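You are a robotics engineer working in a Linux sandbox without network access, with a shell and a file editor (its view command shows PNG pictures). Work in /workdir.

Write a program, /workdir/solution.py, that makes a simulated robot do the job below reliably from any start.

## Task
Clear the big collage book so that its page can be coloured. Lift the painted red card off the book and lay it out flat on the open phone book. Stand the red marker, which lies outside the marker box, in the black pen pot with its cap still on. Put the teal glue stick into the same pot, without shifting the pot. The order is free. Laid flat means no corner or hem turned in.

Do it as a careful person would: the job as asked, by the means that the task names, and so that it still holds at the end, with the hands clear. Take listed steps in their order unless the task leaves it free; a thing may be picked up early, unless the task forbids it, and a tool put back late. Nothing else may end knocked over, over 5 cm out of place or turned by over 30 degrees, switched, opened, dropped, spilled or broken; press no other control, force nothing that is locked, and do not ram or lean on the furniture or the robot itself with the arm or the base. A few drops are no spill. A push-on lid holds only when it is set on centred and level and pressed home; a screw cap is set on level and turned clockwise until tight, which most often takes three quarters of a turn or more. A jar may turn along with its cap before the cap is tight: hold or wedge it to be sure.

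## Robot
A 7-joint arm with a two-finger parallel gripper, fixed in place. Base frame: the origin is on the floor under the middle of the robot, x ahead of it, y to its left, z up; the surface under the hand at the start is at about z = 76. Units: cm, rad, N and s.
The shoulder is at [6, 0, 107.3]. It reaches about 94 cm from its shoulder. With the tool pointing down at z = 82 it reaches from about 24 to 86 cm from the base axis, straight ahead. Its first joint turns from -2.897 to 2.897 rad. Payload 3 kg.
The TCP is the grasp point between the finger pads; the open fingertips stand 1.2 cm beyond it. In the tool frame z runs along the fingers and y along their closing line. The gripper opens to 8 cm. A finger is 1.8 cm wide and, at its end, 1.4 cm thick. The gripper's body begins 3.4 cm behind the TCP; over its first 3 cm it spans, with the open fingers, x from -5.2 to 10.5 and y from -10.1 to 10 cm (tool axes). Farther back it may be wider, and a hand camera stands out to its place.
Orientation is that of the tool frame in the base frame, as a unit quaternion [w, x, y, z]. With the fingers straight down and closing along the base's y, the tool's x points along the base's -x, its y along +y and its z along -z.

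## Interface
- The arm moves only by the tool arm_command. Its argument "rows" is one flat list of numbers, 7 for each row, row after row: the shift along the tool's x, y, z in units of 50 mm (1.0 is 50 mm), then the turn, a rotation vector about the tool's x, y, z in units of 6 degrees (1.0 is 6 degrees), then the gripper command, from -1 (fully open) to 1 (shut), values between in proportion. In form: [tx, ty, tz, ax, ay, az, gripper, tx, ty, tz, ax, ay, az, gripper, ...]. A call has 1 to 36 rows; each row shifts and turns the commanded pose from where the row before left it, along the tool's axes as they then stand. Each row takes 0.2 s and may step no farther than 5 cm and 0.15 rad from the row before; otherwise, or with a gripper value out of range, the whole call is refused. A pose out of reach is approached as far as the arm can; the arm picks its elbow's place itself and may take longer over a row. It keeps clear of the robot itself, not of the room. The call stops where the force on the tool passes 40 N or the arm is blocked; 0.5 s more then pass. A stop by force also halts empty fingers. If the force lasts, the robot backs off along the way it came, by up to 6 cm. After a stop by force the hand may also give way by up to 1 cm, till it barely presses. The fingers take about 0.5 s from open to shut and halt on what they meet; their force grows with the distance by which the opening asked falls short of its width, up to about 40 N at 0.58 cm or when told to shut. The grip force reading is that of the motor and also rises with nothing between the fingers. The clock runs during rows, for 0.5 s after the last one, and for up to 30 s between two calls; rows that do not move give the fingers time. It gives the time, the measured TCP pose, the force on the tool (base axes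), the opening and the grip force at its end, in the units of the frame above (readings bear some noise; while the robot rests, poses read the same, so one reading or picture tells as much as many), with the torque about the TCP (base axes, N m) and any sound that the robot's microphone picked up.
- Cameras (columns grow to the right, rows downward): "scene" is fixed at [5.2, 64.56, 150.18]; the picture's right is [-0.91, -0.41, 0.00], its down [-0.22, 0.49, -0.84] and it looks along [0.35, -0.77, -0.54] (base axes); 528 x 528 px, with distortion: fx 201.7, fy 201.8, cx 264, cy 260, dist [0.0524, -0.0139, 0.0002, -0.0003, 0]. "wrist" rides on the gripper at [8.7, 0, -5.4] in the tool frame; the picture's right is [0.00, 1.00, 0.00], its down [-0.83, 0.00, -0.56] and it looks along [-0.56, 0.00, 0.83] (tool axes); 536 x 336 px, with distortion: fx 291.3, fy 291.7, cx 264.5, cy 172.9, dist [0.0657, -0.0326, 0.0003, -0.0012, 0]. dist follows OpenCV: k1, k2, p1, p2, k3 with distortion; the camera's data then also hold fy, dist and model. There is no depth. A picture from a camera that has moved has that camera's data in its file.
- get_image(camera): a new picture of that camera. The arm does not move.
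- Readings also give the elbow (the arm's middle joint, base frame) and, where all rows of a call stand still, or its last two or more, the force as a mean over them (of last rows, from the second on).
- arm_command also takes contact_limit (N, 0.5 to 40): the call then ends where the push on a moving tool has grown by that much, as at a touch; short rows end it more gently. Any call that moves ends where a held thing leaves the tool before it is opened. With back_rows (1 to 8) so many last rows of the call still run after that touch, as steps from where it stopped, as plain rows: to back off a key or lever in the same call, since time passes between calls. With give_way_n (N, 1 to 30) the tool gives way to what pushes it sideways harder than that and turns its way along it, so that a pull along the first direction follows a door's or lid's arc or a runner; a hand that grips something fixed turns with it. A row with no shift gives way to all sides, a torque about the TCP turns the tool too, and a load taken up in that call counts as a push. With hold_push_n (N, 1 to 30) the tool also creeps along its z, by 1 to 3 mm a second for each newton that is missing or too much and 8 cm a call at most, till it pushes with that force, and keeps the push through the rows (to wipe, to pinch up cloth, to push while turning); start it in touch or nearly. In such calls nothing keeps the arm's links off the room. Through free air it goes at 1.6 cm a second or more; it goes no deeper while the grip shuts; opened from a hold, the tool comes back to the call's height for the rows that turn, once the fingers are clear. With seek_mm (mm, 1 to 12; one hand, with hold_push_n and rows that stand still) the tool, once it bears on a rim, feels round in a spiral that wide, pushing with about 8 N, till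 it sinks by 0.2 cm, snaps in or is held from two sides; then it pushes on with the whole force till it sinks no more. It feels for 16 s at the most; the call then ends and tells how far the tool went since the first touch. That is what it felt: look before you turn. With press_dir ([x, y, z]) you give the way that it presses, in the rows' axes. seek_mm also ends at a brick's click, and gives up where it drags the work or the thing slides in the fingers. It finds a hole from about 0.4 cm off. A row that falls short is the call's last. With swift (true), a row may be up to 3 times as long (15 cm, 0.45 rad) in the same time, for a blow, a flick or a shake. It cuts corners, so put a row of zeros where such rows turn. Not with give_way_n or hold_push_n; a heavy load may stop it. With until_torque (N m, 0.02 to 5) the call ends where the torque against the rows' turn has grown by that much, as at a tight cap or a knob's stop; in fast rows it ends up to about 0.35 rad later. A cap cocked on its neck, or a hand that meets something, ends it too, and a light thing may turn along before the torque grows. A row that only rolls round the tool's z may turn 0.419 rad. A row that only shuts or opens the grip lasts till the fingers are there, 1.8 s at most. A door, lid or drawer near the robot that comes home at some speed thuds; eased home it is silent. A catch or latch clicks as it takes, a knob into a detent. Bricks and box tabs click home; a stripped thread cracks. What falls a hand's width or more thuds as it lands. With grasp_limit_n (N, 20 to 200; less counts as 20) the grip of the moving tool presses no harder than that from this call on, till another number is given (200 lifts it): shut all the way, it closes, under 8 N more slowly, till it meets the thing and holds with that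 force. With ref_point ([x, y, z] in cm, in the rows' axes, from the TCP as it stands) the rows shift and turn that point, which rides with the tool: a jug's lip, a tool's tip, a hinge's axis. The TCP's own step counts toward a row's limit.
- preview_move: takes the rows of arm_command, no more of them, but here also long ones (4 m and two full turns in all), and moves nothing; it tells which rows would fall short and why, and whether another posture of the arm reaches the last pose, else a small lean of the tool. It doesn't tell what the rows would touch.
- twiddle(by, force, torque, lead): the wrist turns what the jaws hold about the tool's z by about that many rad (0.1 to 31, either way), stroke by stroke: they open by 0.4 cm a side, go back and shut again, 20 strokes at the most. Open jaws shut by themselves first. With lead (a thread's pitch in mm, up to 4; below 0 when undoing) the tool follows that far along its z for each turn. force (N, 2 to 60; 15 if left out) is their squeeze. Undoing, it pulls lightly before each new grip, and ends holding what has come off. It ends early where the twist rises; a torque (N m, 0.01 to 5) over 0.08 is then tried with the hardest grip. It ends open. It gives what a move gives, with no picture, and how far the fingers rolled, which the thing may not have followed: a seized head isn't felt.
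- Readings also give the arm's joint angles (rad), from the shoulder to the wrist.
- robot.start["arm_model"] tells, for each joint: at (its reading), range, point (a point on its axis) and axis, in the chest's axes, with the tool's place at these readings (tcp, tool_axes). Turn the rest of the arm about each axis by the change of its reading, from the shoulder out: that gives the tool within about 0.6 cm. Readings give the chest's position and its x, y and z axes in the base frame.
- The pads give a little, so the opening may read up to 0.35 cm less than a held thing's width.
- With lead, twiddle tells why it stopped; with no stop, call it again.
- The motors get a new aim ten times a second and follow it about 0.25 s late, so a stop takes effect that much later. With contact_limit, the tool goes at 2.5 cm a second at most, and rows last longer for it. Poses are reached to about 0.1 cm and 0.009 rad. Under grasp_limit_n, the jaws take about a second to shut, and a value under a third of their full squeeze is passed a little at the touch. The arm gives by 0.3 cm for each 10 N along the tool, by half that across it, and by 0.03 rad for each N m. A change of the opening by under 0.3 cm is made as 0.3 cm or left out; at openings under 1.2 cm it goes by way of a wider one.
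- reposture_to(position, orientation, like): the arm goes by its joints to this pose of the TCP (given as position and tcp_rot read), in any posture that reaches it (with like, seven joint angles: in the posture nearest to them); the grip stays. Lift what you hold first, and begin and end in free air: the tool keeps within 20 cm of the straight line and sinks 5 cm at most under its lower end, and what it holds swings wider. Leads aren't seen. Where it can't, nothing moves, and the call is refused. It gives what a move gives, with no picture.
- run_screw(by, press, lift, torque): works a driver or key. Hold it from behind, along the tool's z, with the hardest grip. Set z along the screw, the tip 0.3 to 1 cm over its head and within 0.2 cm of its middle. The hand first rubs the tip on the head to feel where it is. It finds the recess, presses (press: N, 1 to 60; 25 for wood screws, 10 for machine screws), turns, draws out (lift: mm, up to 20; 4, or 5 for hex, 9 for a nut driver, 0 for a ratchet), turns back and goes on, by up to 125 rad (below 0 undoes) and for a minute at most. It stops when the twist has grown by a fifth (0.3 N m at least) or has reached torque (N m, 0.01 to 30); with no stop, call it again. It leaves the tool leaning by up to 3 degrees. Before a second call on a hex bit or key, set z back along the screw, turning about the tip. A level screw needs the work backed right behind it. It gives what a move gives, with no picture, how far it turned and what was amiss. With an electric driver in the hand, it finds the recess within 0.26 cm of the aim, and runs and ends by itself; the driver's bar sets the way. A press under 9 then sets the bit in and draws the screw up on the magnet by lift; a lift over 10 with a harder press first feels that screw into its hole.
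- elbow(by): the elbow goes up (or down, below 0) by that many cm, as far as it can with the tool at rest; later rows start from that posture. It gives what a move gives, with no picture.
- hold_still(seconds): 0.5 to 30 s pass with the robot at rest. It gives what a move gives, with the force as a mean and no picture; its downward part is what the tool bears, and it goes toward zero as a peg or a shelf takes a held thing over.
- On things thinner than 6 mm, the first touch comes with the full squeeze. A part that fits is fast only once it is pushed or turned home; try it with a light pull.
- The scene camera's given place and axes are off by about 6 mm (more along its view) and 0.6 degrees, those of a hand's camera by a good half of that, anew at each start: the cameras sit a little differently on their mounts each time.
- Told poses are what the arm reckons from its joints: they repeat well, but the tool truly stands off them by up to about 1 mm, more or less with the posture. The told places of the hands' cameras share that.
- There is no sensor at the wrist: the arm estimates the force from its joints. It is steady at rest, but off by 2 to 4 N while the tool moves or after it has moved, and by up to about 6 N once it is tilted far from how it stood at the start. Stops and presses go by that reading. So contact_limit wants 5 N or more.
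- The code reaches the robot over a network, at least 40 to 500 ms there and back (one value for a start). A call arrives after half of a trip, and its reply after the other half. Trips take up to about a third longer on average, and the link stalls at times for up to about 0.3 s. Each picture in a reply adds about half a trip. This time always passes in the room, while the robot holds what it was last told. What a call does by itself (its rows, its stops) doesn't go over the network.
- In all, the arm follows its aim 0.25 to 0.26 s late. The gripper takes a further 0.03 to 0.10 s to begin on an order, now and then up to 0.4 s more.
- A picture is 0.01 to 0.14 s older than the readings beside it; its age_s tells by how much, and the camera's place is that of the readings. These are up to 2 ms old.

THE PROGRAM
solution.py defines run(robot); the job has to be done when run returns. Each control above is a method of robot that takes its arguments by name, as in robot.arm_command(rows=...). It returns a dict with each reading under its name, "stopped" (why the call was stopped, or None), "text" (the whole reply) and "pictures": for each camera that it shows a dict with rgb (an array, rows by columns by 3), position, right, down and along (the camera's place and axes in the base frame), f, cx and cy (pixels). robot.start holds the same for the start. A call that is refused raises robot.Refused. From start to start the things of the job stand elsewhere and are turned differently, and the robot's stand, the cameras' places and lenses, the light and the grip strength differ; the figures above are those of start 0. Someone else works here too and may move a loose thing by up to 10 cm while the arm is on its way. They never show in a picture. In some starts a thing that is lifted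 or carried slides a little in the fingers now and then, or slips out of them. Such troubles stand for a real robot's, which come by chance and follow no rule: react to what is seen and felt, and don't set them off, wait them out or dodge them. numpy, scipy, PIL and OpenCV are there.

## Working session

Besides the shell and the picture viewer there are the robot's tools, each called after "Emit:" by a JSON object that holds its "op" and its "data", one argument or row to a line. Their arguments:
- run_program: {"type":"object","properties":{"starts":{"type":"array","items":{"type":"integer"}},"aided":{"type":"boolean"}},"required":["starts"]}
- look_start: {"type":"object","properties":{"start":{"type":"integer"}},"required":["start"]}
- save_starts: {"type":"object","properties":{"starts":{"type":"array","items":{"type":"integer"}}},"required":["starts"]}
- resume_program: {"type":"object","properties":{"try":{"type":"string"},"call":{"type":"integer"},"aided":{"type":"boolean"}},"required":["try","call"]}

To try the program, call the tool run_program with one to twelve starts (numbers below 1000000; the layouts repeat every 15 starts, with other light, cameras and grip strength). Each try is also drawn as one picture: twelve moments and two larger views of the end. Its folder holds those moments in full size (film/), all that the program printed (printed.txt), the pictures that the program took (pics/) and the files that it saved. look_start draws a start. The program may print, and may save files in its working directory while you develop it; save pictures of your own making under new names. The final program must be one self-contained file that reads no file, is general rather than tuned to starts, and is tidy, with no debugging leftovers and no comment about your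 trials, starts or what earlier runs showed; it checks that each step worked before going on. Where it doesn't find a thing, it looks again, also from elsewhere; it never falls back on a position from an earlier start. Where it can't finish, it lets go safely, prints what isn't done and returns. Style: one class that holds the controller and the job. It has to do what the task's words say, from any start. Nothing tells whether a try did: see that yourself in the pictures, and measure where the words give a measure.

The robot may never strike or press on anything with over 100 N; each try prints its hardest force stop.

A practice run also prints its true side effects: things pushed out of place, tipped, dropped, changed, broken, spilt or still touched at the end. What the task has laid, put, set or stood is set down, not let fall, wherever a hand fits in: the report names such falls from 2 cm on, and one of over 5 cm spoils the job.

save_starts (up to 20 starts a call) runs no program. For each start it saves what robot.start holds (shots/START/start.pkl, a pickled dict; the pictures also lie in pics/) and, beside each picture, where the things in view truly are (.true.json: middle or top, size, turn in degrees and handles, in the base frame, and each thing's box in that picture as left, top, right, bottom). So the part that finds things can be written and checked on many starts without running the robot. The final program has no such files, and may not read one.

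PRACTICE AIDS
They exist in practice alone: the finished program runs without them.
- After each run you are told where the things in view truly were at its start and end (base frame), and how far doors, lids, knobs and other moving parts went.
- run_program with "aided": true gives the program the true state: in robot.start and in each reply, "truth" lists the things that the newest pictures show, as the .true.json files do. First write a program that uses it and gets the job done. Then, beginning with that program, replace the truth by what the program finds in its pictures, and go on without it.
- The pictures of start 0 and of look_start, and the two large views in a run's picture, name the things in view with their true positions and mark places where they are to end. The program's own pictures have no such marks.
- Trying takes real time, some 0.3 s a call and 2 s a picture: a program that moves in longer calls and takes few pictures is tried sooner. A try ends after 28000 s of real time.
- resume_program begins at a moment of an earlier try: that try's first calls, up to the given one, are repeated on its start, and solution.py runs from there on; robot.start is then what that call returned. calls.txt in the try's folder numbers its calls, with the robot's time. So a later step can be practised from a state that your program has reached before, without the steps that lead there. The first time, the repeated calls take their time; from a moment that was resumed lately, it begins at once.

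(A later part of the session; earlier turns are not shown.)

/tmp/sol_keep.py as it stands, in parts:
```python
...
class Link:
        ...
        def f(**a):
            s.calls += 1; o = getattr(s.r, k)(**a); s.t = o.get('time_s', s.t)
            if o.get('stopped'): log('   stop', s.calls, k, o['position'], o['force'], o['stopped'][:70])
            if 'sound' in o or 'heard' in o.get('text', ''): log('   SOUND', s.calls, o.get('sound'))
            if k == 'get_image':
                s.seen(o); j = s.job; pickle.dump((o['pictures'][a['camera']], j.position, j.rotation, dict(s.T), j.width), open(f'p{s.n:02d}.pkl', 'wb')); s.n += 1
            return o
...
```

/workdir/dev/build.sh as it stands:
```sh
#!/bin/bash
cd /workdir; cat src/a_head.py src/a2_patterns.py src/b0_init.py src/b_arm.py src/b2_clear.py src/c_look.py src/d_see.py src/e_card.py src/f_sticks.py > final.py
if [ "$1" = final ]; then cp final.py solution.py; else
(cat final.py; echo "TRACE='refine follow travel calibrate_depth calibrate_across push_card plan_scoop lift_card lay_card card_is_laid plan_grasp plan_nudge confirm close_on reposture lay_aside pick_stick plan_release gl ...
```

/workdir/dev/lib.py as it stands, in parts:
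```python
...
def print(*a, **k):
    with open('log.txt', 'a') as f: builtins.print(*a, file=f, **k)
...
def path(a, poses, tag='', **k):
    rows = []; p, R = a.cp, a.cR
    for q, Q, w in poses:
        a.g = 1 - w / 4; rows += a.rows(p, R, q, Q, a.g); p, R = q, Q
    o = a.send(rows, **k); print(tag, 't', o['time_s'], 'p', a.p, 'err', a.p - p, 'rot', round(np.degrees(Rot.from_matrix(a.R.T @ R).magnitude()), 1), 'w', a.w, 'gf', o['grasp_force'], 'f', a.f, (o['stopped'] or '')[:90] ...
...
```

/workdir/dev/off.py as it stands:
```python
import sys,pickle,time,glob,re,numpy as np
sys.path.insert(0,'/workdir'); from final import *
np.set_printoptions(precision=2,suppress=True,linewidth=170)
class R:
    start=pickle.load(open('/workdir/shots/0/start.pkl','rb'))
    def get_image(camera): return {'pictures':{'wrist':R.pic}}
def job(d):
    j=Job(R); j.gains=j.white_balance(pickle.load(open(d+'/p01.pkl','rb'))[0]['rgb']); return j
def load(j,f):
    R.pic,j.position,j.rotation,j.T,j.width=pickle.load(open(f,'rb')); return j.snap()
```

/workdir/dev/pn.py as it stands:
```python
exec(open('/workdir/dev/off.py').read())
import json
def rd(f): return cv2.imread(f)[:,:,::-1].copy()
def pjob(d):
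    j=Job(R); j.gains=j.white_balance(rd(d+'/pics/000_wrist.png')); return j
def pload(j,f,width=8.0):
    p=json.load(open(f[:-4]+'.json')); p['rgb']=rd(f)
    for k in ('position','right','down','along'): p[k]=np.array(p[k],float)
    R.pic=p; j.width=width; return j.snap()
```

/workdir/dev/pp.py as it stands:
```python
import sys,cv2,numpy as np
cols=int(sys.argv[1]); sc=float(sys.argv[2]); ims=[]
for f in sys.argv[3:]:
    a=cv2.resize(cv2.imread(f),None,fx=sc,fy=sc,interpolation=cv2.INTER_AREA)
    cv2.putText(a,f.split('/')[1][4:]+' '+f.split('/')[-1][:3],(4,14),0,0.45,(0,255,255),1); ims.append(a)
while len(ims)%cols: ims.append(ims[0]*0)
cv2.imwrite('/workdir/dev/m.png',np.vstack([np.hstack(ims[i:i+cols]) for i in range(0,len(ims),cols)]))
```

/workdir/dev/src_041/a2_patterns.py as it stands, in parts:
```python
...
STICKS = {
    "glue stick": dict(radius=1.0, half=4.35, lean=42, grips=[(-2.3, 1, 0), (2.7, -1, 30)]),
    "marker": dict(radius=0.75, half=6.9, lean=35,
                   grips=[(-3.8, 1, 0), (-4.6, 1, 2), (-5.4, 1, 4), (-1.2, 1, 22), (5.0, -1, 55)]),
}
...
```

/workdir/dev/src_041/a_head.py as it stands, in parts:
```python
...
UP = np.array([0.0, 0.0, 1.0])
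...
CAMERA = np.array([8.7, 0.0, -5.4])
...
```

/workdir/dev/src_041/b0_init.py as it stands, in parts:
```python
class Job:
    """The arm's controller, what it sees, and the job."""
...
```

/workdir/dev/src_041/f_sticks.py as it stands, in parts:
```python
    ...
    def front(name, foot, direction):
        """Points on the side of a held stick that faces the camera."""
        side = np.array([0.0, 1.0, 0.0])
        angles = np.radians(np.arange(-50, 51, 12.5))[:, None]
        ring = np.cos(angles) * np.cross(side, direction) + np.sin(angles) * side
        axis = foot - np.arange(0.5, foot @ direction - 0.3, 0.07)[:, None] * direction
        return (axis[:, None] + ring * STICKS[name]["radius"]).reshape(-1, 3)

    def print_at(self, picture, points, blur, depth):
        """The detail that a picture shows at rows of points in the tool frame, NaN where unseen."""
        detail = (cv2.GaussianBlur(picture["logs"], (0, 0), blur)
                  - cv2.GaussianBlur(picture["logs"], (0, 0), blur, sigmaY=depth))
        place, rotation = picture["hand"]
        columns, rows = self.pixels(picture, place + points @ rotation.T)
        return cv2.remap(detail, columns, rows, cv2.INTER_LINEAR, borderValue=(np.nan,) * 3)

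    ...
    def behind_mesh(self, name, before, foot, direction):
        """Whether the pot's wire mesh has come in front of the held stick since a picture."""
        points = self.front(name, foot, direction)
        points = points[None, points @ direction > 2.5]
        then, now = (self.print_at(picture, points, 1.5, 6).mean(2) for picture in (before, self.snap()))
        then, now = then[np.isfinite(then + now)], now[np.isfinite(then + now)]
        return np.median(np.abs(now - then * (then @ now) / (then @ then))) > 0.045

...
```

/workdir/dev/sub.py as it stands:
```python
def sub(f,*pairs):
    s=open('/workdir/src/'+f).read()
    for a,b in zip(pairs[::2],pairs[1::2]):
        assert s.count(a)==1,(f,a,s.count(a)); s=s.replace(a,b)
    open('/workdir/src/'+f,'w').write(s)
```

```bash
cd /workdir && cat > dev/mesh.py <<'E'
exec(open('/workdir/dev/pn.py').read())
import os
CAX=np.array([[0,1,0],[-0.83,0,-0.56],[-0.56,0,0.83]]); CAX=CAX/np.linalg.norm(CAX,axis=1,keepdims=True)
def pose(f):
    p=json.load(open(f[:-4]+'.json')); A=np.array([p['right'],p['down'],p['along']]); Rm=A.T@CAX
    return np.array(p['position'])-Rm@CAMERA,Rm
def get(j,f):
    j.position,j.rotation=pose(f); p=pload(j,f,1.7); p.pop('tints'); return p
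out=[]
for d in sorted(glob.glob('/workdir/runs/03[5-9]_*')+glob.glob('/workdir/runs/04*_*')):
    fs=sorted(glob.glob(d+'/pics/*_wrist.png'))
    if len(fs)<20 or not os.path.exists(fs[1][:-4]+'.json'): continue
    P=[pose(f) for f in fs]; j=pjob(d); n=0
    for i in range(3,len(fs)):
        dp=P[i-1][0]-P[i][0]
        if 9.5<dp[2]<13 and np.hypot(*dp[:2])<1 and np.abs(P[i][1]-P[i-1][1]).max()<0.06 and P[i][0][2]>81:
            k=max(k for k in range(i) if P[k][0][2]<79.5)
            Rm=P[k][1]; h=np.cross(Rm[:,1],UP); h/=np.linalg.norm(h); dr=Rm.T@h
            if dr[0]<0: dr=-dr
            name='glue stick' if P[k][0][0]>70 or n==0 else 'marker'; n+=1
            g=76.3 if name=='glue stick' else 76.1
            foot=Rm.T@(UP*(g+STICKS[name]['radius']-P[k][0][2]))+dr*(6.65 if name=='glue stick' else 10.9); foot[1]=0
            out.append((d[-12:],fs[i][-13:-10],name,np.degrees(np.arcsin(dr[2])),foot,dr,get(j,fs[k]),get(j,fs[k+1]),get(j,fs[i-1]),get(j,fs[i])))
for o in out:
    for p in o[6:]: p.pop('rgb'); p['logs']=p['logs'].astype(np.float16)
pickle.dump(out,open('/workdir/dev/mesh.pkl','wb')); print(len(out))
E
python dev/mesh.py; cat > dev/mesh2.py <<'E'
exec(open('/workdir/dev/pn.py').read())
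out=pickle.load(open('/workdir/dev/mesh.pkl','rb')); j=Job(R)
for o in out:
    for p in o[6:]: p['logs']=p['logs'].astype(np.float32)
def val(o,a,b,blur,depth):
    name,foot,dr=o[2],o[4],o[5]
    pts=j.front(name,foot,dr); pts=pts[None,pts@dr>2.5]
    then,now=(j.print_at(p,pts,blur,depth).mean(2) for p in (a,b))
    ok=np.isfinite(then+now); then,now=then[ok],now[ok]
    return np.median(np.abs(now-then*(then@now)/(then@then)))
if __name__=='__main__':
  for blur,depth in ((1.5,6),(2,10),(2,14),(3,14),(3,20)):
    for nm in STICKS:
        os_=[o for o in out if o[2]==nm]
        pos=np.array([val(o,o[8],o[9],blur,depth) for o in os_]); neg=np.array([val(o,o[7],o[8],blur,depth) for o in os_])
        print(blur,depth,nm,len(os_),'pos',[(os_[i][0][-3:],int(os_[i][3]),round(float(pos[i]),3)) for i in np.argsort(pos)[:5]],'med %.3f'%np.median(pos),'neg pct50/75/90',np.round(np.percentile(neg,[50,75,90]),3).tolist())
E
python dev/mesh2.py
```

```text
118
1.5 6 glue stick 62 pos [('t97', 41, 0.086), ('105', 41, 0.088), ('135', 42, 0.088), ('112', 41, 0.088), ('102', 10, 0.089)] med 0.115 neg pct50/75/90 [0.007, 0.01, 0.013]
1.5 6 marker 56 pos [('142', 10, 0.034), ('142', 10, 0.04), ('101', 8, 0.051), ('121', 10, 0.053), ('122', 10, 0.055)] med 0.074 neg pct50/75/90 [0.009, 0.011, 0.013]
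2 10 glue stick 62 pos [('112', 41, 0.091), ('117', 42, 0.095), ('t97', 41, 0.096), ('146', 41, 0.097), ('135', 42, 0.1)] med 0.142 neg pct50/75/90 [0.011, 0.016, 0.022]
2 10 marker 56 pos [('142', 10, 0.065), ('142', 10, 0.067), ('119', 10, 0.076), ('106', 10, 0.076), ('121', 10, 0.078)] med 0.103 neg pct50/75/90 [0.011, 0.015, 0.017]
2 14 glue stick 62 pos [('112', 41, 0.099), ('117', 42, 0.1), ('t97', 41, 0.102), ('146', 41, 0.106), ('135', 42, 0.107)] med 0.155 neg pct50/75/90 [0.018, 0.025, 0.04]
2 14 marker 56 pos [('142', 10, 0.087), ('106', 10, 0.088), ('119', 10, 0.089), ('122', 10, 0.098), ('132', 10, 0.1)] med 0.131 neg pct50/75/90 [0.015, 0.019, 0.022]
3 14 glue stick 62 pos [('t87', 41, 0.064), ('112', 41, 0.067), ('117', 42, 0.069), ('t97', 41, 0.072), ('102', 41, 0.075)] med 0.107 neg pct50/75/90 [0.016, 0.022, 0.035]
3 14 marker 56 pos [('119', 10, 0.065), ('106', 10, 0.065), ('142', 10, 0.075), ('132', 10, 0.077), ('109', 10, 0.077)] med 0.102 neg pct50/75/90 [0.012, 0.014, 0.017]
3 20 glue stick 62 pos [('t87', 41, 0.072), ('112', 41, 0.073), ('t97', 41, 0.075), ('117', 42, 0.076), ('102', 41, 0.077)] med 0.114 neg pct50/75/90 [0.026, 0.036, 0.052]
3 20 marker 56 pos [('106', 10, 0.071), ('119', 10, 0.071), ('114', 10, 0.082), ('107', 10, 0.084), ('109', 10, 0.084)] med 0.118 neg pct50/75/90 [0.015, 0.019, 0.022]
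```

```bash
cd /workdir && cat > dev/mesh3.py <<'E'
__name__='x'; exec(open('/workdir/dev/mesh2.py').read())
for blur,depth in ((1.5,6),(1.5,8),(1.5,10),(2,10),(1.5,12)):
    pos=np.array([val(o,o[8],o[9],blur,depth) for o in out]); neg=np.array([val(o,o[7],o[8],blur,depth) for o in out])
    print(blur,depth,'pos',np.round(np.sort(pos)[:5],3).tolist(),'neg',[(out[i][0][-3:],out[i][2][0],round(float(neg[i]),3)) for i in np.argsort(-neg)[:9]])
E
python dev/mesh3.py
```

```text
1.5 6 pos [0.03400000184774399, 0.03999999910593033, 0.050999999046325684, 0.05299999937415123, 0.054999999701976776] neg [('102', 'g', 0.035), ('108', 'm', 0.026), ('t87', 'm', 0.026), ('138', 'm', 0.023), ('116', 'g', 0.02), ('105', 'g', 0.019), ('127', 'g', 0.018), ('133', 'm', 0.015), ('100', 'g', 0.014)]
1.5 8 pos [0.050999999046325684, 0.054999999701976776, 0.07199999690055847, 0.07400000095367432, 0.07500000298023224] neg [('102', 'g', 0.046), ('116', 'g', 0.034), ('108', 'm', 0.031), ('t87', 'm', 0.031), ('138', 'm', 0.027), ('140', 'g', 0.026), ('127', 'g', 0.025), ('100', 'g', 0.024), ('105', 'g', 0.023)]
1.5 10 pos [0.0689999982714653, 0.0689999982714653, 0.08299999684095383, 0.08799999952316284, 0.08799999952316284] neg [('102', 'g', 0.054), ('116', 'g', 0.044), ('140', 'g', 0.037), ('100', 'g', 0.034), ('t87', 'm', 0.034), ('127', 'g', 0.034), ('108', 'm', 0.033), ('138', 'm', 0.031), ('112', 'g', 0.031)]
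2 10 pos [0.06499999761581421, 0.06700000166893005, 0.07599999755620956, 0.07599999755620956, 0.07800000160932541] neg [('102', 'g', 0.046), ('116', 'g', 0.04), ('140', 'g', 0.035), ('100', 'g', 0.031), ('127', 'g', 0.029), ('108', 'm', 0.028), ('138', 'm', 0.028), ('t87', 'm', 0.028), ('112', 'g', 0.026)]
1.5 12 pos [0.0820000022649765, 0.08799999952316284, 0.0949999988079071, 0.09600000083446503, 0.0989999994635582] neg [('102', 'g', 0.057), ('140', 'g', 0.055), ('116', 'g', 0.052), ('100', 'g', 0.044), ('112', 'g', 0.04), ('127', 'g', 0.039), ('108', 'm', 0.037), ('t87', 'm', 0.036), ('107', 'g', 0.033)]
```

```bash
cd /workdir && python - <<'E'
exec(open('/workdir/dev/sub.py').read())
sub('f_sticks.py','self.print_at(picture, points, 1.5, 6).mean(2)','self.print_at(picture, points, 2, 10).mean(2)')
E
dev/build.sh final && diff solution.py dev/final_041.py; cp solution.py dev/final_044.py; awk 'length>110' solution.py | wc -l
```

```text
926c926
<         then, now = (self.print_at(picture, points, 2, 10).mean(2) for picture in (before, self.snap()))
---
>         then, now = (self.print_at(picture, points, 1.5, 6).mean(2) for picture in (before, self.snap()))
0
```

Emit:
{"op": "run_program", "data": {
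  "starts": [142,148,149,150,151,152,153,154]
}}

```text
start 142: the program ran to its end; ended at 243 s after 133 calls; force stops 0; side effects: none; picture: runs/044_start142/film.png
truly, at the start (base frame, cm): painted red card middle [65.0, 38.2, 78.2], its own corners [[57.9, 48.1, 78.1], [58.0, 28.1, 78.1], [72.2, 28.3, 78.1], [72.0, 48.2, 78.1]], 100% lying open; open phone book top [65.1, 14.6, 77.0], turned -90.0 degrees; red marker middle [42.0, 55.0, 76.9], turned -87.0 degrees; pot top [38.2, 45.7, 76.4], turned 68.0 degrees; teal glue stick middle [83.6, 23.8, 77.3], turned 153.0 degrees; pen pot middle [38.2, 45.7, 80.9], turned 68.0 degrees; cap of the green marker middle [52.6, 50.9, 79.0], turned -179.0 degrees; cap of the blue marker middle [54.4, 51.0, 79.0], turned 0.0 degrees; cap of the orange marker middle [56.2, 51.0, 79.0], turned 1.0 degrees; tuck flap of the marker box middle [61.0, 46.2, 78.8], turned to 94.0 degrees (shut 0.0, open 90.0); quilt page of the glue book middle [65.7, 38.7, 78.1], turned to -0.0 degrees (shut 0.0, open 180.0); second page of the glue book middle [65.7, 38.7, 78.0], turned to -0.0 degrees (shut 0.0, open 180.0); old phone book middle [65.5, 15.5, 77.0], turned -90.0 degrees; third page of the glue book middle [65.7, 38.7, 77.9], turned to -0.0 degrees (shut 0.0, open 180.0); top page of the phone book middle [65.1, 14.6, 77.0], its own corners [[51.4, 24.0, 77.0], [51.1, 5.4, 77.0], [78.8, 5.1, 77.0], [79.1, 23.7, 77.0]], 100% lying open; cap of the purple marker middle [58.2, 51.0, 79.0], turned -179.0 degrees
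truly, at the end (base frame, cm): painted red card middle [65.0, 14.2, 77.1], its own corners [[75.1, 21.3, 77.0], [55.1, 21.4, 77.0], [55.0, 7.2, 77.0], [75.0, 7.1, 77.0]], 100% lying open; open phone book top [65.1, 14.6, 77.0], turned -90.0 degrees; pen pot middle [38.2, 45.7, 80.9], turned 68.0 degrees; top page of the phone book middle [65.1, 14.6, 77.0], its own corners [[51.4, 24.0, 77.0], [51.1, 5.4, 77.0], [78.8, 5.1, 77.0], [79.1, 23.7, 77.0]], 100% lying open; old phone book middle [65.5, 15.5, 77.0], turned -90.0 degrees; striped paper tape middle [59.5, 2.3, 76.7], turned -90.0 degrees; quilt page of the glue book middle [65.6, 38.6, 78.1], turned to -0.0 degrees (shut 0.0, open 180.0); second page of the glue book middle [65.6, 38.6, 78.0], turned to -0.0 degrees (shut 0.0, open 180.0); third page of the glue book middle [65.6, 38.6, 77.9], turned to -0.0 degrees (shut 0.0, open 180.0); green cutting mat middle [69.8, 35.0, 76.1], turned -90.0 degrees; big glue book middle [66.2, 38.7, 77.1], turned -90.0 degrees; tuck flap of the marker box middle [61.0, 46.2, 78.8], turned to 94.0 degrees (shut 0.0, open 90.0); blue paper tape middle [76.0, -2.0, 76.7], turned -90.0 degrees; lid of the marker box middle [61.0, 47.9, 78.4], turned to 74.1 degrees (shut 0.0, open 180.0); cap of the brown marker middle [60.1, 51.0, 79.0], turned 0.0 degrees; cap of the pink marker middle [61.7, 51.1, 79.0], turned 1.0 degrees
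truly, parts that move: tuck flap of the marker box turns from 0 (shut) to 90 (open) degrees: 94 at the start, 94 to 94 on the way, 94 at the end; quilt page of the glue book turns from 0 (shut) to 180 (open) degrees: -0 at the start, -0 to -0 on the way, -0 at the end; second page of the glue book turns from 0 (shut) to 180 (open) degrees: -0 at the start, -0 to -0 on the way, -0 at the end; third page of the glue book turns from 0 (shut) to 180 (open) degrees: -0 at the start, -0 to -0 on the way, -0 at the end; lid of the marker box turns from 0 (shut) to 180 (open) degrees: 74 at the start, 74 to 74.1 on the way, 74.1 at the end; knob of the teal glue stick turns from 0 (shut) to 720 (open) degrees: 180 at the start, 180 to 180 on the way, 180 at the end; knob of the plum glue stick turns from 0 (shut) to 720 (open) degrees: 180 at the start, 180 to 180 on the way, 180 at the end

start 148: the program ran to its end; ended at 281 s after 156 calls; force stops 0; side effects: none; picture: runs/044_start148/film.png
truly, at the start (base frame, cm): painted red card middle [65.0, 38.2, 78.2], its own corners [[57.9, 48.1, 78.1], [58.0, 28.1, 78.1], [72.2, 28.3, 78.1], [72.0, 48.2, 78.1]], 100% lying open; open phone book top [65.1, 14.6, 77.0], turned -90.0 degrees; red marker middle [42.0, 55.0, 76.9], turned -87.0 degrees; pot top [30.3, 19.2, 76.4], turned 54.0 degrees; teal glue stick middle [83.6, 23.8, 77.3], turned 153.0 degrees; pen pot middle [30.3, 19.2, 80.9], turned 54.0 degrees; top page of the phone book middle [65.1, 14.6, 77.0], its own corners [[51.4, 24.0, 77.0], [51.1, 5.4, 77.0], [78.8, 5.1, 77.0], [79.1, 23.7, 77.0]], 100% lying open; old phone book middle [65.5, 15.5, 77.0], turned -90.0 degrees
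truly, at the end (base frame, cm): painted red card middle [65.1, 14.3, 77.1], its own corners [[75.1, 21.5, 77.0], [55.1, 21.4, 77.0], [55.2, 7.2, 77.0], [75.2, 7.3, 77.0]], 100% lying open; open phone book top [65.1, 14.6, 77.0], turned -90.0 degrees; red marker middle [28.9, 18.6, 82.4], turned -137.0 degrees; pot top [30.3, 19.2, 76.4], turned 54.0 degrees; teal glue stick middle [30.6, 19.0, 80.9], turned 139.0 degrees; pen pot middle [30.3, 19.2, 80.9], turned 54.0 degrees; top page of the phone book middle [65.1, 14.6, 77.0], its own corners [[51.4, 24.0, 77.0], [51.1, 5.4, 77.0], [78.8, 5.1, 77.0], [79.1, 23.7, 77.0]], 100% lying open; old phone book middle [65.5, 15.5, 77.0], turned -90.0 degrees; torn snippet of cream paper middle [66.9, 7.6, 77.0], its own corners [[66.2, 8.4, 77.0], [66.0, 7.3, 77.0], [67.6, 6.9, 77.0], [67.9, 8.0, 77.0]], 100% lying open; striped paper tape middle [59.5, 2.3, 76.7], turned -90.0 degrees; quilt page of the glue book middle [65.7, 38.7, 78.1], turned to -0.0 degrees (shut 0.0, open 180.0); second page of the glue book middle [65.7, 38.7, 78.0], turned to -0.0 degrees (shut 0.0, open 180.0); third page of the glue book middle [65.7, 38.7, 77.9], turned to -0.0 degrees (shut 0.0, open 180.0); green cutting mat middle [69.8, 35.0, 76.1], turned -90.0 degrees; big glue book middle [66.3, 38.7, 77.1], turned -90.0 degrees; knob of the teal glue stick middle [30.7, 19.0, 84.6], turned to 180.0 degrees (shut 0.0, open 720.0)
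truly, parts that move: quilt page of the glue book turns from 0 (shut) to 180 (open) degrees: -0 at the start, -0 to -0 on the way, -0 at the end; second page of the glue book turns from 0 (shut) to 180 (open) degrees: -0 at the start, -0 to -0 on the way, -0 at the end; third page of the glue book turns from 0 (shut) to 180 (open) degrees: -0 at the start, -0 to -0 on the way, -0 at the end; tuck flap of the marker box turns from 0 (shut) to 90 (open) degrees: 94 at the start, 94 to 94 on the way, 94 at the end; lid of the marker box turns from 0 (shut) to 180 (open) degrees: 74 at the start, 74 to 74.1 on the way, 74.1 at the end; knob of the teal glue stick turns from 0 (shut) to 720 (open) degrees: 180 at the start, 180 to 180 on the way, 180 at the end; knob of the plum glue stick turns from 0 (shut) to 720 (open) degrees: 180 at the start, 180 to 180 on the way, 180 at the end

start 149: the program ran to its end; ended at 321 s after 135 calls; force stops 0; side effects: none; picture: runs/044_start149/film.png
truly, at the start (base frame, cm): painted red card middle [65.0, 43.2, 78.2], its own corners [[57.8, 53.1, 78.1], [58.0, 33.1, 78.1], [72.2, 33.3, 78.1], [72.0, 53.3, 78.1]], 100% lying open; open phone book top [65.1, 19.6, 77.0], turned -90.0 degrees; red marker middle [41.9, 60.0, 76.9], turned -87.0 degrees; pot top [39.7, 27.4, 76.4], turned -144.0 degrees; teal glue stick middle [83.6, 28.8, 77.3], turned 153.0 degrees; pen pot middle [39.7, 27.4, 80.9], turned -144.0 degrees; cap of the green marker middle [52.6, 55.9, 79.0], turned -179.0 degrees; cap of the blue marker middle [54.4, 56.0, 79.0], turned 0.0 degrees
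truly, at the end (base frame, cm): painted red card middle [65.1, 19.1, 77.1], its own corners [[75.2, 26.1, 77.0], [55.2, 26.3, 77.0], [55.0, 12.1, 77.0], [75.0, 11.9, 77.0]], 100% lying open; open phone book top [65.1, 19.6, 77.0], turned -90.0 degrees; red marker middle [40.4, 28.9, 82.5], turned 124.0 degrees; pot top [39.7, 27.4, 76.4], turned -144.0 degrees; teal glue stick middle [38.9, 27.9, 80.9], turned 90.0 degrees; pen pot middle [39.7, 27.4, 80.9], turned -144.0 degrees; top page of the phone book middle [65.1, 19.6, 77.0], its own corners [[51.4, 29.1, 77.0], [51.1, 10.4, 77.0], [78.8, 10.1, 77.0], [79.1, 28.7, 77.0]], 100% lying open; old phone book middle [65.5, 20.5, 77.0], turned -90.0 degrees; cap of the red marker middle [38.8, 30.6, 87.0], turned 124.0 degrees; knob of the teal glue stick middle [38.0, 29.3, 84.2], turned to 180.1 degrees (shut 0.0, open 720.0); striped paper tape middle [59.5, 7.3, 76.7], turned -90.0 degrees; quilt page of the glue book middle [65.5, 43.6, 78.1], turned to -0.0 degrees (shut 0.0, open 180.0); second page of the glue book middle [65.5, 43.6, 78.0], turned to -0.0 degrees (shut 0.0, open 180.0); third page of the glue book middle [65.5, 43.6, 77.9], turned to -0.0 degrees (shut 0.0, open 180.0); green cutting mat middle [69.8, 40.0, 76.1], turned -90.0 degrees; big glue book middle [66.2, 43.7, 77.1], turned -90.0 degrees
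truly, parts that move: quilt page of the glue book turns from 0 (shut) to 180 (open) degrees: -0 at the start, -0 to -0 on the way, -0 at the end; second page of the glue book turns from 0 (shut) to 180 (open) degrees: -0 at the start, -0 to -0 on the way, -0 at the end; third page of the glue book turns from 0 (shut) to 180 (open) degrees: -0 at the start, -0 to -0 on the way, -0 at the end; tuck flap of the marker box turns from 0 (shut) to 90 (open) degrees: 94 at the start, 94 to 94 on the way, 94 at the end; lid of the marker box turns from 0 (shut) to 180 (open) degrees: 74 at the start, 74 to 74.1 on the way, 74.1 at the end; knob of the teal glue stick turns from 0 (shut) to 720 (open) degrees: 180 at the start, 180 to 180.1 on the way, 180.1 at the end; front half of the glue book turns from 180 (shut) to 0 (open) degrees: -0 at the start, -0 to -0 on the way, -0 at the end; knob of the plum glue stick turns from 0 (shut) to 720 (open) degrees: 180 at the start, 180 to 180 on the way, 180 at the end

start 150: the program ran to its end; ended at 291 s after 141 calls; force stops 0; side effects: none; picture: runs/044_start150/film.png
truly, at the start (base frame, cm): painted red card middle [70.0, 23.2, 78.2], its own corners [[62.8, 33.1, 78.1], [63.0, 13.1, 78.1], [77.2, 13.3, 78.1], [77.0, 33.2, 78.1]], 100% lying open; open phone book top [70.1, -0.4, 77.0], turned -90.0 degrees; red marker middle [47.0, 40.0, 76.9], turned -87.0 degrees; pot top [32.3, 12.5, 76.4], turned -88.0 degrees; teal glue stick middle [88.6, 8.8, 77.3], turned 153.0 degrees; pen pot middle [32.3, 12.5, 80.9], turned -88.0 degrees; striped paper tape middle [64.5, -12.7, 76.7], turned -90.0 degrees
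truly, at the end (base frame, cm): painted red card middle [70.1, -0.9, 77.1], its own corners [[80.4, 5.8, 77.0], [60.4, 6.6, 77.0], [59.9, -7.6, 77.0], [79.9, -8.3, 77.0]], 100% lying open; open phone book top [70.1, -0.4, 77.0], turned -90.0 degrees; red marker middle [31.3, 11.4, 82.6], turned -132.0 degrees; teal glue stick middle [33.1, 12.0, 80.9], turned 138.0 degrees; pen pot middle [32.3, 12.5, 80.9], turned -88.0 degrees; top page of the phone book middle [70.1, -0.5, 77.0], its own corners [[56.4, 9.0, 77.0], [56.1, -9.6, 77.0], [83.8, -10.0, 77.0], [84.1, 8.7, 77.0]], 100% lying open; old phone book middle [70.5, 0.5, 77.0], turned -90.0 degrees; quilt page of the glue book middle [70.6, 23.6, 78.1], turned to -0.0 degrees (shut 0.0, open 180.0); second page of the glue book middle [70.6, 23.6, 78.0], turned to -0.0 degrees (shut 0.0, open 180.0); third page of the glue book middle [70.6, 23.6, 77.9], turned to -0.0 degrees (shut 0.0, open 180.0); striped paper tape middle [64.5, -12.7, 76.7], turned -90.0 degrees; green cutting mat middle [74.8, 20.0, 76.1], turned -90.0 degrees; big glue book middle [71.3, 23.7, 77.1], turned -90.0 degrees; tuck flap of the marker box middle [66.0, 31.2, 78.8], turned to 94.0 degrees (shut 0.0, open 90.0); cap of the red marker middle [31.4, 9.3, 87.2], turned -132.0 degrees; knob of the teal glue stick middle [33.1, 12.0, 84.6], turned to 180.2 degrees (shut 0.0, open 720.0)
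truly, parts that move: tuck flap of the marker box turns from 0 (shut) to 90 (open) degrees: 94 at the start, 94 to 94 on the way, 94 at the end; lid of the marker box turns from 0 (shut) to 180 (open) degrees: 74 at the start, 74 to 74.1 on the way, 74.1 at the end; quilt page of the glue book turns from 0 (shut) to 180 (open) degrees: -0 at the start, -0 to -0 on the way, -0 at the end; second page of the glue book turns from 0 (shut) to 180 (open) degrees: -0 at the start, -0 to -0 on the way, -0 at the end; third page of the glue book turns from 0 (shut) to 180 (open) degrees: -0 at the start, -0 to -0 on the way, -0 at the end; knob of the teal glue stick turns from 0 (shut) to 720 (open) degrees: 180 at the start, 180 to 180.2 on the way, 180.2 at the end; stapler arm turns from 0 (shut) to 7 (open) degrees: -0 at the start, -0 to -0 on the way, -0 at the end; knob of the plum glue stick turns from 0 (shut) to 720 (open) degrees: 180 at the start, 180 to 180 on the way, 180 at the end

start 151: the program ran to its end; ended at 249 s after 137 calls; force stops 0; side effects: none; picture: runs/044_start151/film.png
truly, at the start (base frame, cm): painted red card middle [65.0, 38.2, 78.2], its own corners [[57.9, 48.1, 78.1], [58.0, 28.1, 78.1], [72.2, 28.3, 78.1], [72.0, 48.2, 78.1]], 100% lying open; open phone book top [65.1, 14.6, 77.0], turned -90.0 degrees; red marker middle [42.0, 55.0, 76.9], turned -87.0 degrees; teal glue stick middle [83.6, 23.8, 77.3], turned 153.0 degrees; pen pot middle [36.4, 29.1, 80.9], turned -146.0 degrees; striped paper tape middle [59.5, 2.3, 76.7], turned -90.0 degrees; top page of the phone book middle [65.1, 14.6, 77.0], its own corners [[51.4, 24.0, 77.0], [51.1, 5.4, 77.0], [78.8, 5.1, 77.0], [79.1, 23.7,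 77.0]], 100% lying open; torn snippet of cream paper middle [66.9, 7.6, 77.0], its own corners [[66.2, 8.4, 77.0], [66.0, 7.3, 77.0], [67.6, 6.9, 77.0], [67.9, 8.0, 77.0]], 100% lying open
truly, at the end (base frame, cm): painted red card middle [64.9, 14.9, 77.1], its own corners [[75.6, 21.0, 77.0], [55.7, 23.0, 77.0], [54.3, 8.9, 77.0], [74.2, 6.9, 77.0]], 100% lying open; open phone book top [65.1, 14.6, 77.0], turned -90.0 degrees; red marker middle [38.6, 29.0, 82.9], turned 113.0 degrees; pot top [36.4, 29.1, 76.4], turned -146.0 degrees; teal glue stick middle [36.2, 29.9, 80.8], turned 92.0 degrees; pen pot middle [36.4, 29.1, 80.9], turned -146.0 degrees; top page of the phone book middle [65.1, 14.6, 77.0], its own corners [[51.4, 24.0, 77.0], [51.1, 5.4, 77.0], [78.8, 5.1, 77.0], [79.1, 23.7, 77.0]], 100% lying open; old phone book middle [65.5, 15.5, 77.0], turned -90.0 degrees; cap of the red marker middle [38.6, 29.0, 88.0], turned 113.0 degrees; torn snippet of cream paper middle [66.9, 7.6, 77.0], its own corners [[66.2, 8.4, 77.0], [65.9, 7.3, 77.0], [67.6, 6.8, 77.0], [67.9, 7.9, 77.0]], 100% lying open; quilt page of the glue book middle [65.6, 38.6, 78.1], turned to -0.0 degrees (shut 0.0, open 180.0); second page of the glue book middle [65.6, 38.6, 78.0], turned to -0.0 degrees (shut 0.0, open 180.0); third page of the glue book middle [65.6, 38.6, 77.9], turned to -0.0 degrees (shut 0.0, open 180.0); green cutting mat middle [69.8, 35.0, 76.1], turned -90.0 degrees; striped paper tape middle [59.5, 2.3, 76.7], turned -90.0 degrees; big glue book middle [66.2, 38.7, 77.1], turned -90.0 degrees
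truly, parts that move: quilt page of the glue book turns from 0 (shut) to 180 (open) degrees: -0 at the start, -0 to -0 on the way, -0 at the end; second page of the glue book turns from 0 (shut) to 180 (open) degrees: -0 at the start, -0 to -0 on the way, -0 at the end; third page of the glue book turns from 0 (shut) to 180 (open) degrees: -0 at the start, -0 to -0 on the way, -0 at the end; tuck flap of the marker box turns from 0 (shut) to 90 (open) degrees: 94 at the start, 94 to 94 on the way, 94 at the end; lid of the marker box turns from 0 (shut) to 180 (open) degrees: 74 at the start, 74 to 74.1 on the way, 74.1 at the end; knob of the teal glue stick turns from 0 (shut) to 720 (open) degrees: 180 at the start, 180 to 180 on the way, 180 at the end; knob of the plum glue stick turns from 0 (shut) to 720 (open) degrees: 180 at the start, 180 to 180 on the way, 180 at the end

start 152: the program ran to its end; ended at 291 s after 159 calls; force stops 0; side effects: none; picture: runs/044_start152/film.png
truly, at the start (base frame, cm): painted red card middle [65.0, 33.2, 78.2], its own corners [[57.9, 43.1, 78.1], [58.0, 23.1, 78.1], [72.2, 23.3, 78.1], [72.0, 43.2, 78.1]], 100% lying open; open phone book top [65.1, 9.6, 77.0], turned -90.0 degrees; red marker middle [42.0, 50.0, 76.9], turned -87.0 degrees; pot top [27.3, 40.0, 76.4], turned -16.0 degrees; teal glue stick middle [83.6, 18.8, 77.3], turned 153.0 degrees; pen pot middle [27.3, 40.0, 80.9], turned -16.0 degrees
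truly, at the end (base frame, cm): painted red card middle [65.4, 9.1, 77.1], its own corners [[75.4, 16.2, 77.0], [55.4, 16.2, 77.0], [55.4, 2.0, 77.0], [75.4, 2.1, 77.0]], 100% lying open; open phone book top [65.1, 9.6, 77.0], turned -90.0 degrees; red marker middle [25.5, 40.2, 82.7], turned -153.0 degrees; teal glue stick middle [28.0, 39.1, 80.9], turned 110.0 degrees; pen pot middle [27.3, 40.0, 80.9], turned -16.0 degrees; top page of the phone book middle [65.1, 9.5, 77.0], its own corners [[51.4, 19.0, 77.0], [51.1, 0.4, 77.0], [78.8, 0.1, 77.0], [79.1, 18.7, 77.0]], 100% lying open; old phone book middle [65.5, 10.5, 77.0], turned -90.0 degrees; quilt page of the glue book middle [65.6, 33.6, 78.1], turned to -0.0 degrees (shut 0.0, open 180.0); second page of the glue book middle [65.6, 33.6, 78.0], turned to -0.0 degrees (shut 0.0, open 180.0); striped paper tape middle [59.5, -2.7, 76.7], turned -90.0 degrees; third page of the glue book middle [65.6, 33.6, 77.9], turned to -0.0 degrees (shut 0.0, open 180.0); green cutting mat middle [69.8, 30.0, 76.1], turned -90.0 degrees; big glue book middle [66.2, 33.7, 77.1], turned -90.0 degrees; tuck flap of the marker box middle [61.0, 41.2, 78.8], turned to 94.0 degrees (shut 0.0, open 90.0); blue paper tape middle [76.0, -7.0, 76.7], turned -90.0 degrees; lid of the marker box middle [60.9, 42.9, 78.4], turned to 74.1 degrees (shut 0.0, open 180.0)
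truly, parts that move: quilt page of the glue book turns from 0 (shut) to 180 (open) degrees: -0 at the start, -0 to -0 on the way, -0 at the end; second page of the glue book turns from 0 (shut) to 180 (open) degrees: -0 at the start, -0 to -0 on the way, -0 at the end; third page of the glue book turns from 0 (shut) to 180 (open) degrees: -0 at the start, -0 to -0 on the way, -0 at the end; tuck flap of the marker box turns from 0 (shut) to 90 (open) degrees: 94 at the start, 94 to 94 on the way, 94 at the end; lid of the marker box turns from 0 (shut) to 180 (open) degrees: 74 at the start, 74 to 74.1 on the way, 74.1 at the end; knob of the teal glue stick turns from 0 (shut) to 720 (open) degrees: 180 at the start, 180 to 180 on the way, 180 at the end; knob of the plum glue stick turns from 0 (shut) to 720 (open) degrees: 180 at the start, 180 to 180 on the way, 180 at the end

start 153: the program ran to its end; ended at 268 s after 145 calls; force stops 0; side effects: none; picture: runs/044_start153/film.png
truly, at the start (base frame, cm): painted red card middle [65.0, 33.2, 78.2], its own corners [[57.9, 43.1, 78.1], [58.0, 23.1, 78.1], [72.2, 23.3, 78.1], [72.0, 43.2, 78.1]], 100% lying open; open phone book top [65.1, 9.6, 77.0], turned -90.0 degrees; red marker middle [42.0, 50.0, 76.9], turned -87.0 degrees; teal glue stick middle [83.6, 18.8, 77.3], turned 153.0 degrees; pen pot middle [31.1, 18.4, 80.9], turned 54.0 degrees; striped paper tape middle [59.5, -2.7, 76.7], turned -90.0 degrees
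truly, at the end (base frame, cm): painted red card middle [65.1, 9.3, 77.1], its own corners [[75.0, 16.5, 77.0], [55.0, 16.4, 77.0], [55.1, 2.2, 77.0], [75.1, 2.3, 77.0]], 100% lying open; open phone book top [65.1, 9.6, 77.0], turned -90.0 degrees; red marker middle [29.9, 17.7, 82.5], turned -139.0 degrees; teal glue stick middle [31.6, 18.0, 80.9], turned 138.0 degrees; pen pot middle [31.1, 18.4, 80.9], turned 54.0 degrees; top page of the phone book middle [65.1, 9.6, 77.0], its own corners [[51.4, 19.0, 77.0], [51.1, 0.4, 77.0], [78.8, 0.1, 77.0], [79.1, 18.7, 77.0]], 100% lying open; old phone book middle [65.5, 10.5, 77.0], turned -90.0 degrees; quilt page of the glue book middle [65.6, 33.7, 78.1], turned to -0.0 degrees (shut 0.0, open 180.0); second page of the glue book middle [65.6, 33.7, 78.0], turned to -0.0 degrees (shut 0.0, open 180.0); third page of the glue book middle [65.6, 33.7, 77.9], turned to -0.0 degrees (shut 0.0, open 180.0); striped paper tape middle [59.5, -2.7, 76.7], turned -90.0 degrees; green cutting mat middle [69.8, 30.0, 76.1], turned -90.0 degrees; big glue book middle [66.3, 33.7, 77.1], turned -90.0 degrees; cap of the red marker middle [29.8, 15.3, 87.0], turned -139.0 degrees; knob of the teal glue stick middle [31.6, 18.0, 84.6], turned to 180.0 degrees (shut 0.0, open 720.0); tuck flap of the marker box middle [61.0, 41.2, 78.8], turned to 94.0 degrees (shut 0.0, open 90.0)
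truly, parts that move: quilt page of the glue book turns from 0 (shut) to 180 (open) degrees: -0 at the start, -0 to -0 on the way, -0 at the end; second page of the glue book turns from 0 (shut) to 180 (open) degrees: -0 at the start, -0 to -0 on the way, -0 at the end; third page of the glue book turns from 0 (shut) to 180 (open) degrees: -0 at the start, -0 to -0 on the way, -0 at the end; tuck flap of the marker box turns from 0 (shut) to 90 (open) degrees: 94 at the start, 94 to 94 on the way, 94 at the end; lid of the marker box turns from 0 (shut) to 180 (open) degrees: 74 at the start, 74 to 74.1 on the way, 74.1 at the end; knob of the teal glue stick turns from 0 (shut) to 720 (open) degrees: 180 at the start, 180 to 180 on the way, 180 at the end; knob of the plum glue stick turns from 0 (shut) to 720 (open) degrees: 180 at the start, 180 to 180 on the way, 180 at the end

start 154: the program ran to its end; ended at 259 s after 137 calls; force stops 0; side effects: none; picture: runs/044_start154/film.png
truly, at the start (base frame, cm): painted red card middle [65.0, 48.2, 78.2], its own corners [[57.9, 58.1, 78.1], [58.0, 38.1, 78.1], [72.2, 38.3, 78.1], [72.0, 58.2, 78.1]], 100% lying open; open phone book top [65.1, 24.6, 77.0], turned -90.0 degrees; red marker middle [42.0, 65.0, 76.9], turned -87.0 degrees; pot top [28.1, 29.7, 76.4], turned 25.0 degrees; teal glue stick middle [83.6, 33.8, 77.3], turned 153.0 degrees; pen pot middle [28.1, 29.7, 80.9], turned 25.0 degrees; striped paper tape middle [59.5, 12.3, 76.7], turned -90.0 degrees; rubber brayer middle [59.4, -23.0, 77.2], turned -90.0 degrees; torn snippet of cream paper middle [66.9, 17.6, 77.0], its own corners [[66.2, 18.4, 77.0], [66.0, 17.3, 77.0], [67.6, 16.9, 77.0], [67.9, 18.0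, 77.0]], 100% lying open; roller of the brayer middle [67.0, -23.0, 77.6], turned to 0.0 degrees (shut 0.0, open 360.0)
truly, at the end (base frame, cm): painted red card middle [65.0, 24.1, 77.1], its own corners [[75.0, 31.1, 77.0], [55.0, 31.1, 77.0], [55.0, 17.0, 77.0], [75.0, 17.0, 77.0]], 100% lying open; open phone book top [65.1, 24.6, 77.0], turned -90.0 degrees; red marker middle [28.5, 31.7, 82.9], turned -173.0 degrees; pot top [28.1, 29.7, 76.4], turned 25.0 degrees; teal glue stick middle [28.4, 29.2, 80.9], turned 107.0 degrees; pen pot middle [28.1, 29.7, 80.9], turned 25.0 degrees; top page of the phone book middle [65.1, 24.6, 77.0], its own corners [[51.4, 34.0, 77.0], [51.1, 15.4, 77.0], [78.8, 15.1, 77.0], [79.1, 33.7, 77.0]], 100% lying open; old phone book middle [65.5, 25.5, 77.0], turned -90.0 degrees; striped paper tape middle [59.5, 12.3, 76.7], turned -90.0 degrees; quilt page of the glue book middle [65.6, 48.7, 78.1], turned to -0.0 degrees (shut 0.0, open 180.0); second page of the glue book middle [65.6, 48.7, 78.0], turned to -0.0 degrees (shut 0.0, open 180.0); third page of the glue book middle [65.6, 48.7, 77.9], turned to -0.0 degrees (shut 0.0, open 180.0); green cutting mat middle [69.8, 45.0, 76.1], turned -90.0 degrees; big glue book middle [66.3, 48.7, 77.1], turned -90.0 degrees; cap of the red marker middle [28.5, 31.7, 88.0], turned -173.0 degrees; blue paper tape middle [76.0, 8.0, 76.7], turned -90.0 degrees
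truly, parts that move: roller of the brayer turns from 0 (shut) to 360 (open) degrees: 0 at the start, 0 to 0 on the way, 0 at the end; quilt page of the glue book turns from 0 (shut) to 180 (open) degrees: -0 at the start, -0 to -0 on the way, -0 at the end; second page of the glue book turns from 0 (shut) to 180 (open) degrees: -0 at the start, -0 to -0 on the way, -0 at the end; third page of the glue book turns from 0 (shut) to 180 (open) degrees: -0 at the start, -0 to -0 on the way, -0 at the end; tuck flap of the marker box turns from 0 (shut) to 90 (open) degrees: 94 at the start, 94 to 94 on the way, 94 at the end; knob of the teal glue stick turns from 0 (shut) to 720 (open) degrees: 180 at the start, 180 to 180 on the way, 180 at the end; lid of the marker box turns from 0 (shut) to 180 (open) degrees: 74 at the start, 74 to 74.1 on the way, 74.1 at the end; knob of the plum glue stick turns from 0 (shut) to 720 (open) degrees: 180 at the start, 180 to 180 on the way, 180 at the end
```

```bash
cd /workdir && for s in 142 148 149 150 151 152 153 154; do echo "$s [$(cat runs/044_start$s/printed.txt | head -3)] $(ls runs/044_start$s/pics | grep wrist.png | sed 's/_wrist.png//' | tr '\n' ' ')"; done; python dev/pp.py 6 0.42 $(ls runs/044_start142/pics/*wrist.png | tail -3 | head -2) $(ls runs/044_start148/pics/*wrist.png | tail -n +19 | head -20) $(ls runs/044_start152/pics/*wrist.png | tail -n +19 | head -20)
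```

```text
142 [] 000 003 006 009 012 015 017 020 022 024 030 045 047 050 056 077 080 082 088 096 100 104 108 118 120 122 128 135 139 143 146 157 159 161 
148 [] 000 003 006 009 012 015 017 022 024 027 033 047 053 063 068 070 077 097 100 104 110 117 121 125 128 139 141 143 147 153 160 164 168 171 181 184 186 
149 [] 000 003 006 009 012 015 017 023 025 028 034 049 052 054 061 082 084 087 093 100 104 108 112 122 125 127 133 140 144 148 151 162 164 166 
150 [] 000 003 006 009 012 015 017 022 025 027 033 048 050 053 059 080 082 087 093 100 104 108 112 122 124 126 129 134 141 145 149 152 163 165 169 
151 [] 000 003 006 009 012 015 017 022 024 027 033 047 052 055 061 082 084 086 092 099 104 108 112 122 124 126 132 139 143 147 150 161 163 165 
152 [] 000 003 006 009 012 015 017 022 024 027 033 047 052 055 061 082 084 087 093 100 104 108 112 122 124 126 128 134 141 145 153 163 164 169 173 183 185 189 
153 [] 000 003 006 009 012 015 017 022 024 027 033 047 052 055 061 082 084 089 095 102 106 110 114 124 126 128 133 139 145 150 153 157 167 169 174 
154 [] 000 003 006 009 012 015 017 022 024 027 033 047 050 052 058 079 082 084 090 097 102 106 110 120 122 124 127 132 139 143 147 150 161 163 165 
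```

View /workdir/dev/m.png

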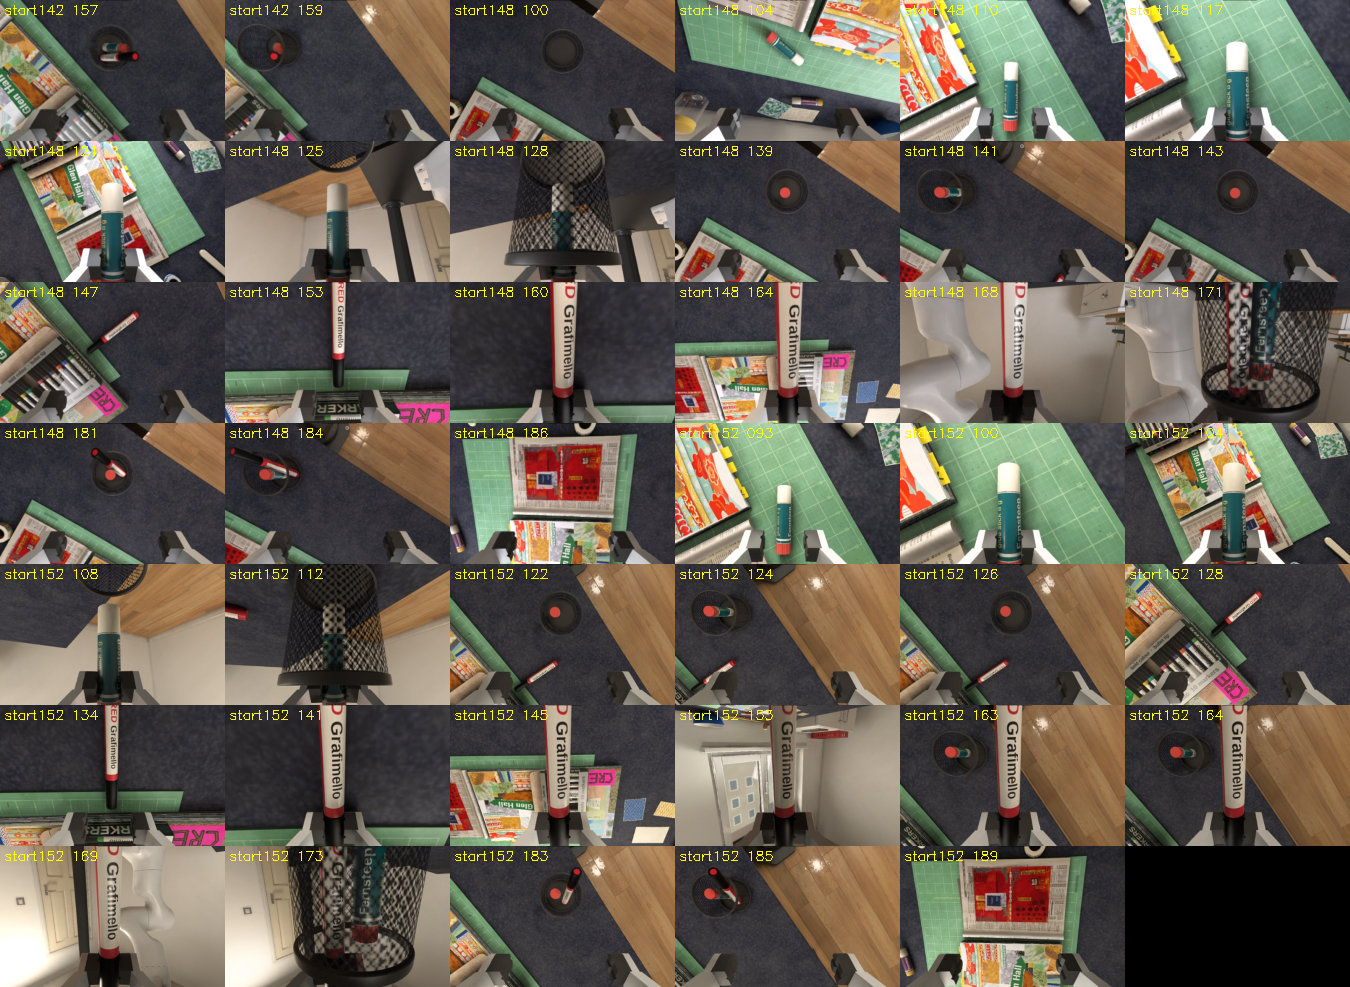

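```bash
cd /workdir && sed -n 116,145p runs/044_start152/calls.txt | tr '\n' ';'; echo; python - <<'E'
import json,numpy as np
for n in (145,153,163,169,173):
    p=json.load(open(f'/workdir/runs/044_start152/pics/{n}_wrist.json')); print(n,np.round(p['position'],1),np.round(p['along'],2),np.round(p['right'],2))
E
ls runs/044_start152; python dev/pp.py 4 0.6 $(for n in 027 033 047 053 063; do ls runs/044_start148/pics/${n}_wrist.png; done) $(for n in 126 153 163; do ls runs/044_start152/pics/${n}_wrist.png; done)
```

```text
116 217.4 s arm_command;117 218.7 s arm_command;118 220.1 s arm_command;119 220.2 s get_image;120 224.0 s arm_command;121 225.9 s reposture_to;122 231.0 s arm_command;123 232.0 s arm_command;124 232.1 s get_image;125 237.2 s arm_command;126 238.8 s arm_command;127 240.4 s arm_command;128 241.7 s arm_command;129 246.2 s reposture_to;130 247.7 s reposture_to;131 248.7 s arm_command;132 248.8 s get_image;133 249.0 s get_image;134 251.2 s arm_command;135 256.7 s reposture_to;136 257.7 s arm_command;137 257.8 s get_image;138 262.6 s arm_command;139 266.6 s arm_command;140 266.7 s get_image;141 269.3 s arm_command;142 271.1 s arm_command;143 272.5 s arm_command;144 274.1 s arm_command;145 275.6 s arm_command;
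145 [ 38.8  49.8 112.8] [ 0.39 -0.01 -0.92] [ 0.02  1.   -0.  ]
153 [20.5 34.9 92.9] [0.68 0.69 0.26] [-0.71  0.7   0.  ]
163 [ 19.2  45.5 108.3] [ 0.1   0.15 -0.98] [-0.83  0.56 -0.  ]
169 [32.5 46.8 92.9] [-0.68 -0.68  0.26] [ 0.71 -0.71  0.01]
173 [32.5 46.8 81.1] [-0.69 -0.68  0.26] [ 0.71 -0.71  0.01]
calls.txt
film
film.png
pics
printed.txt
solution.py
```

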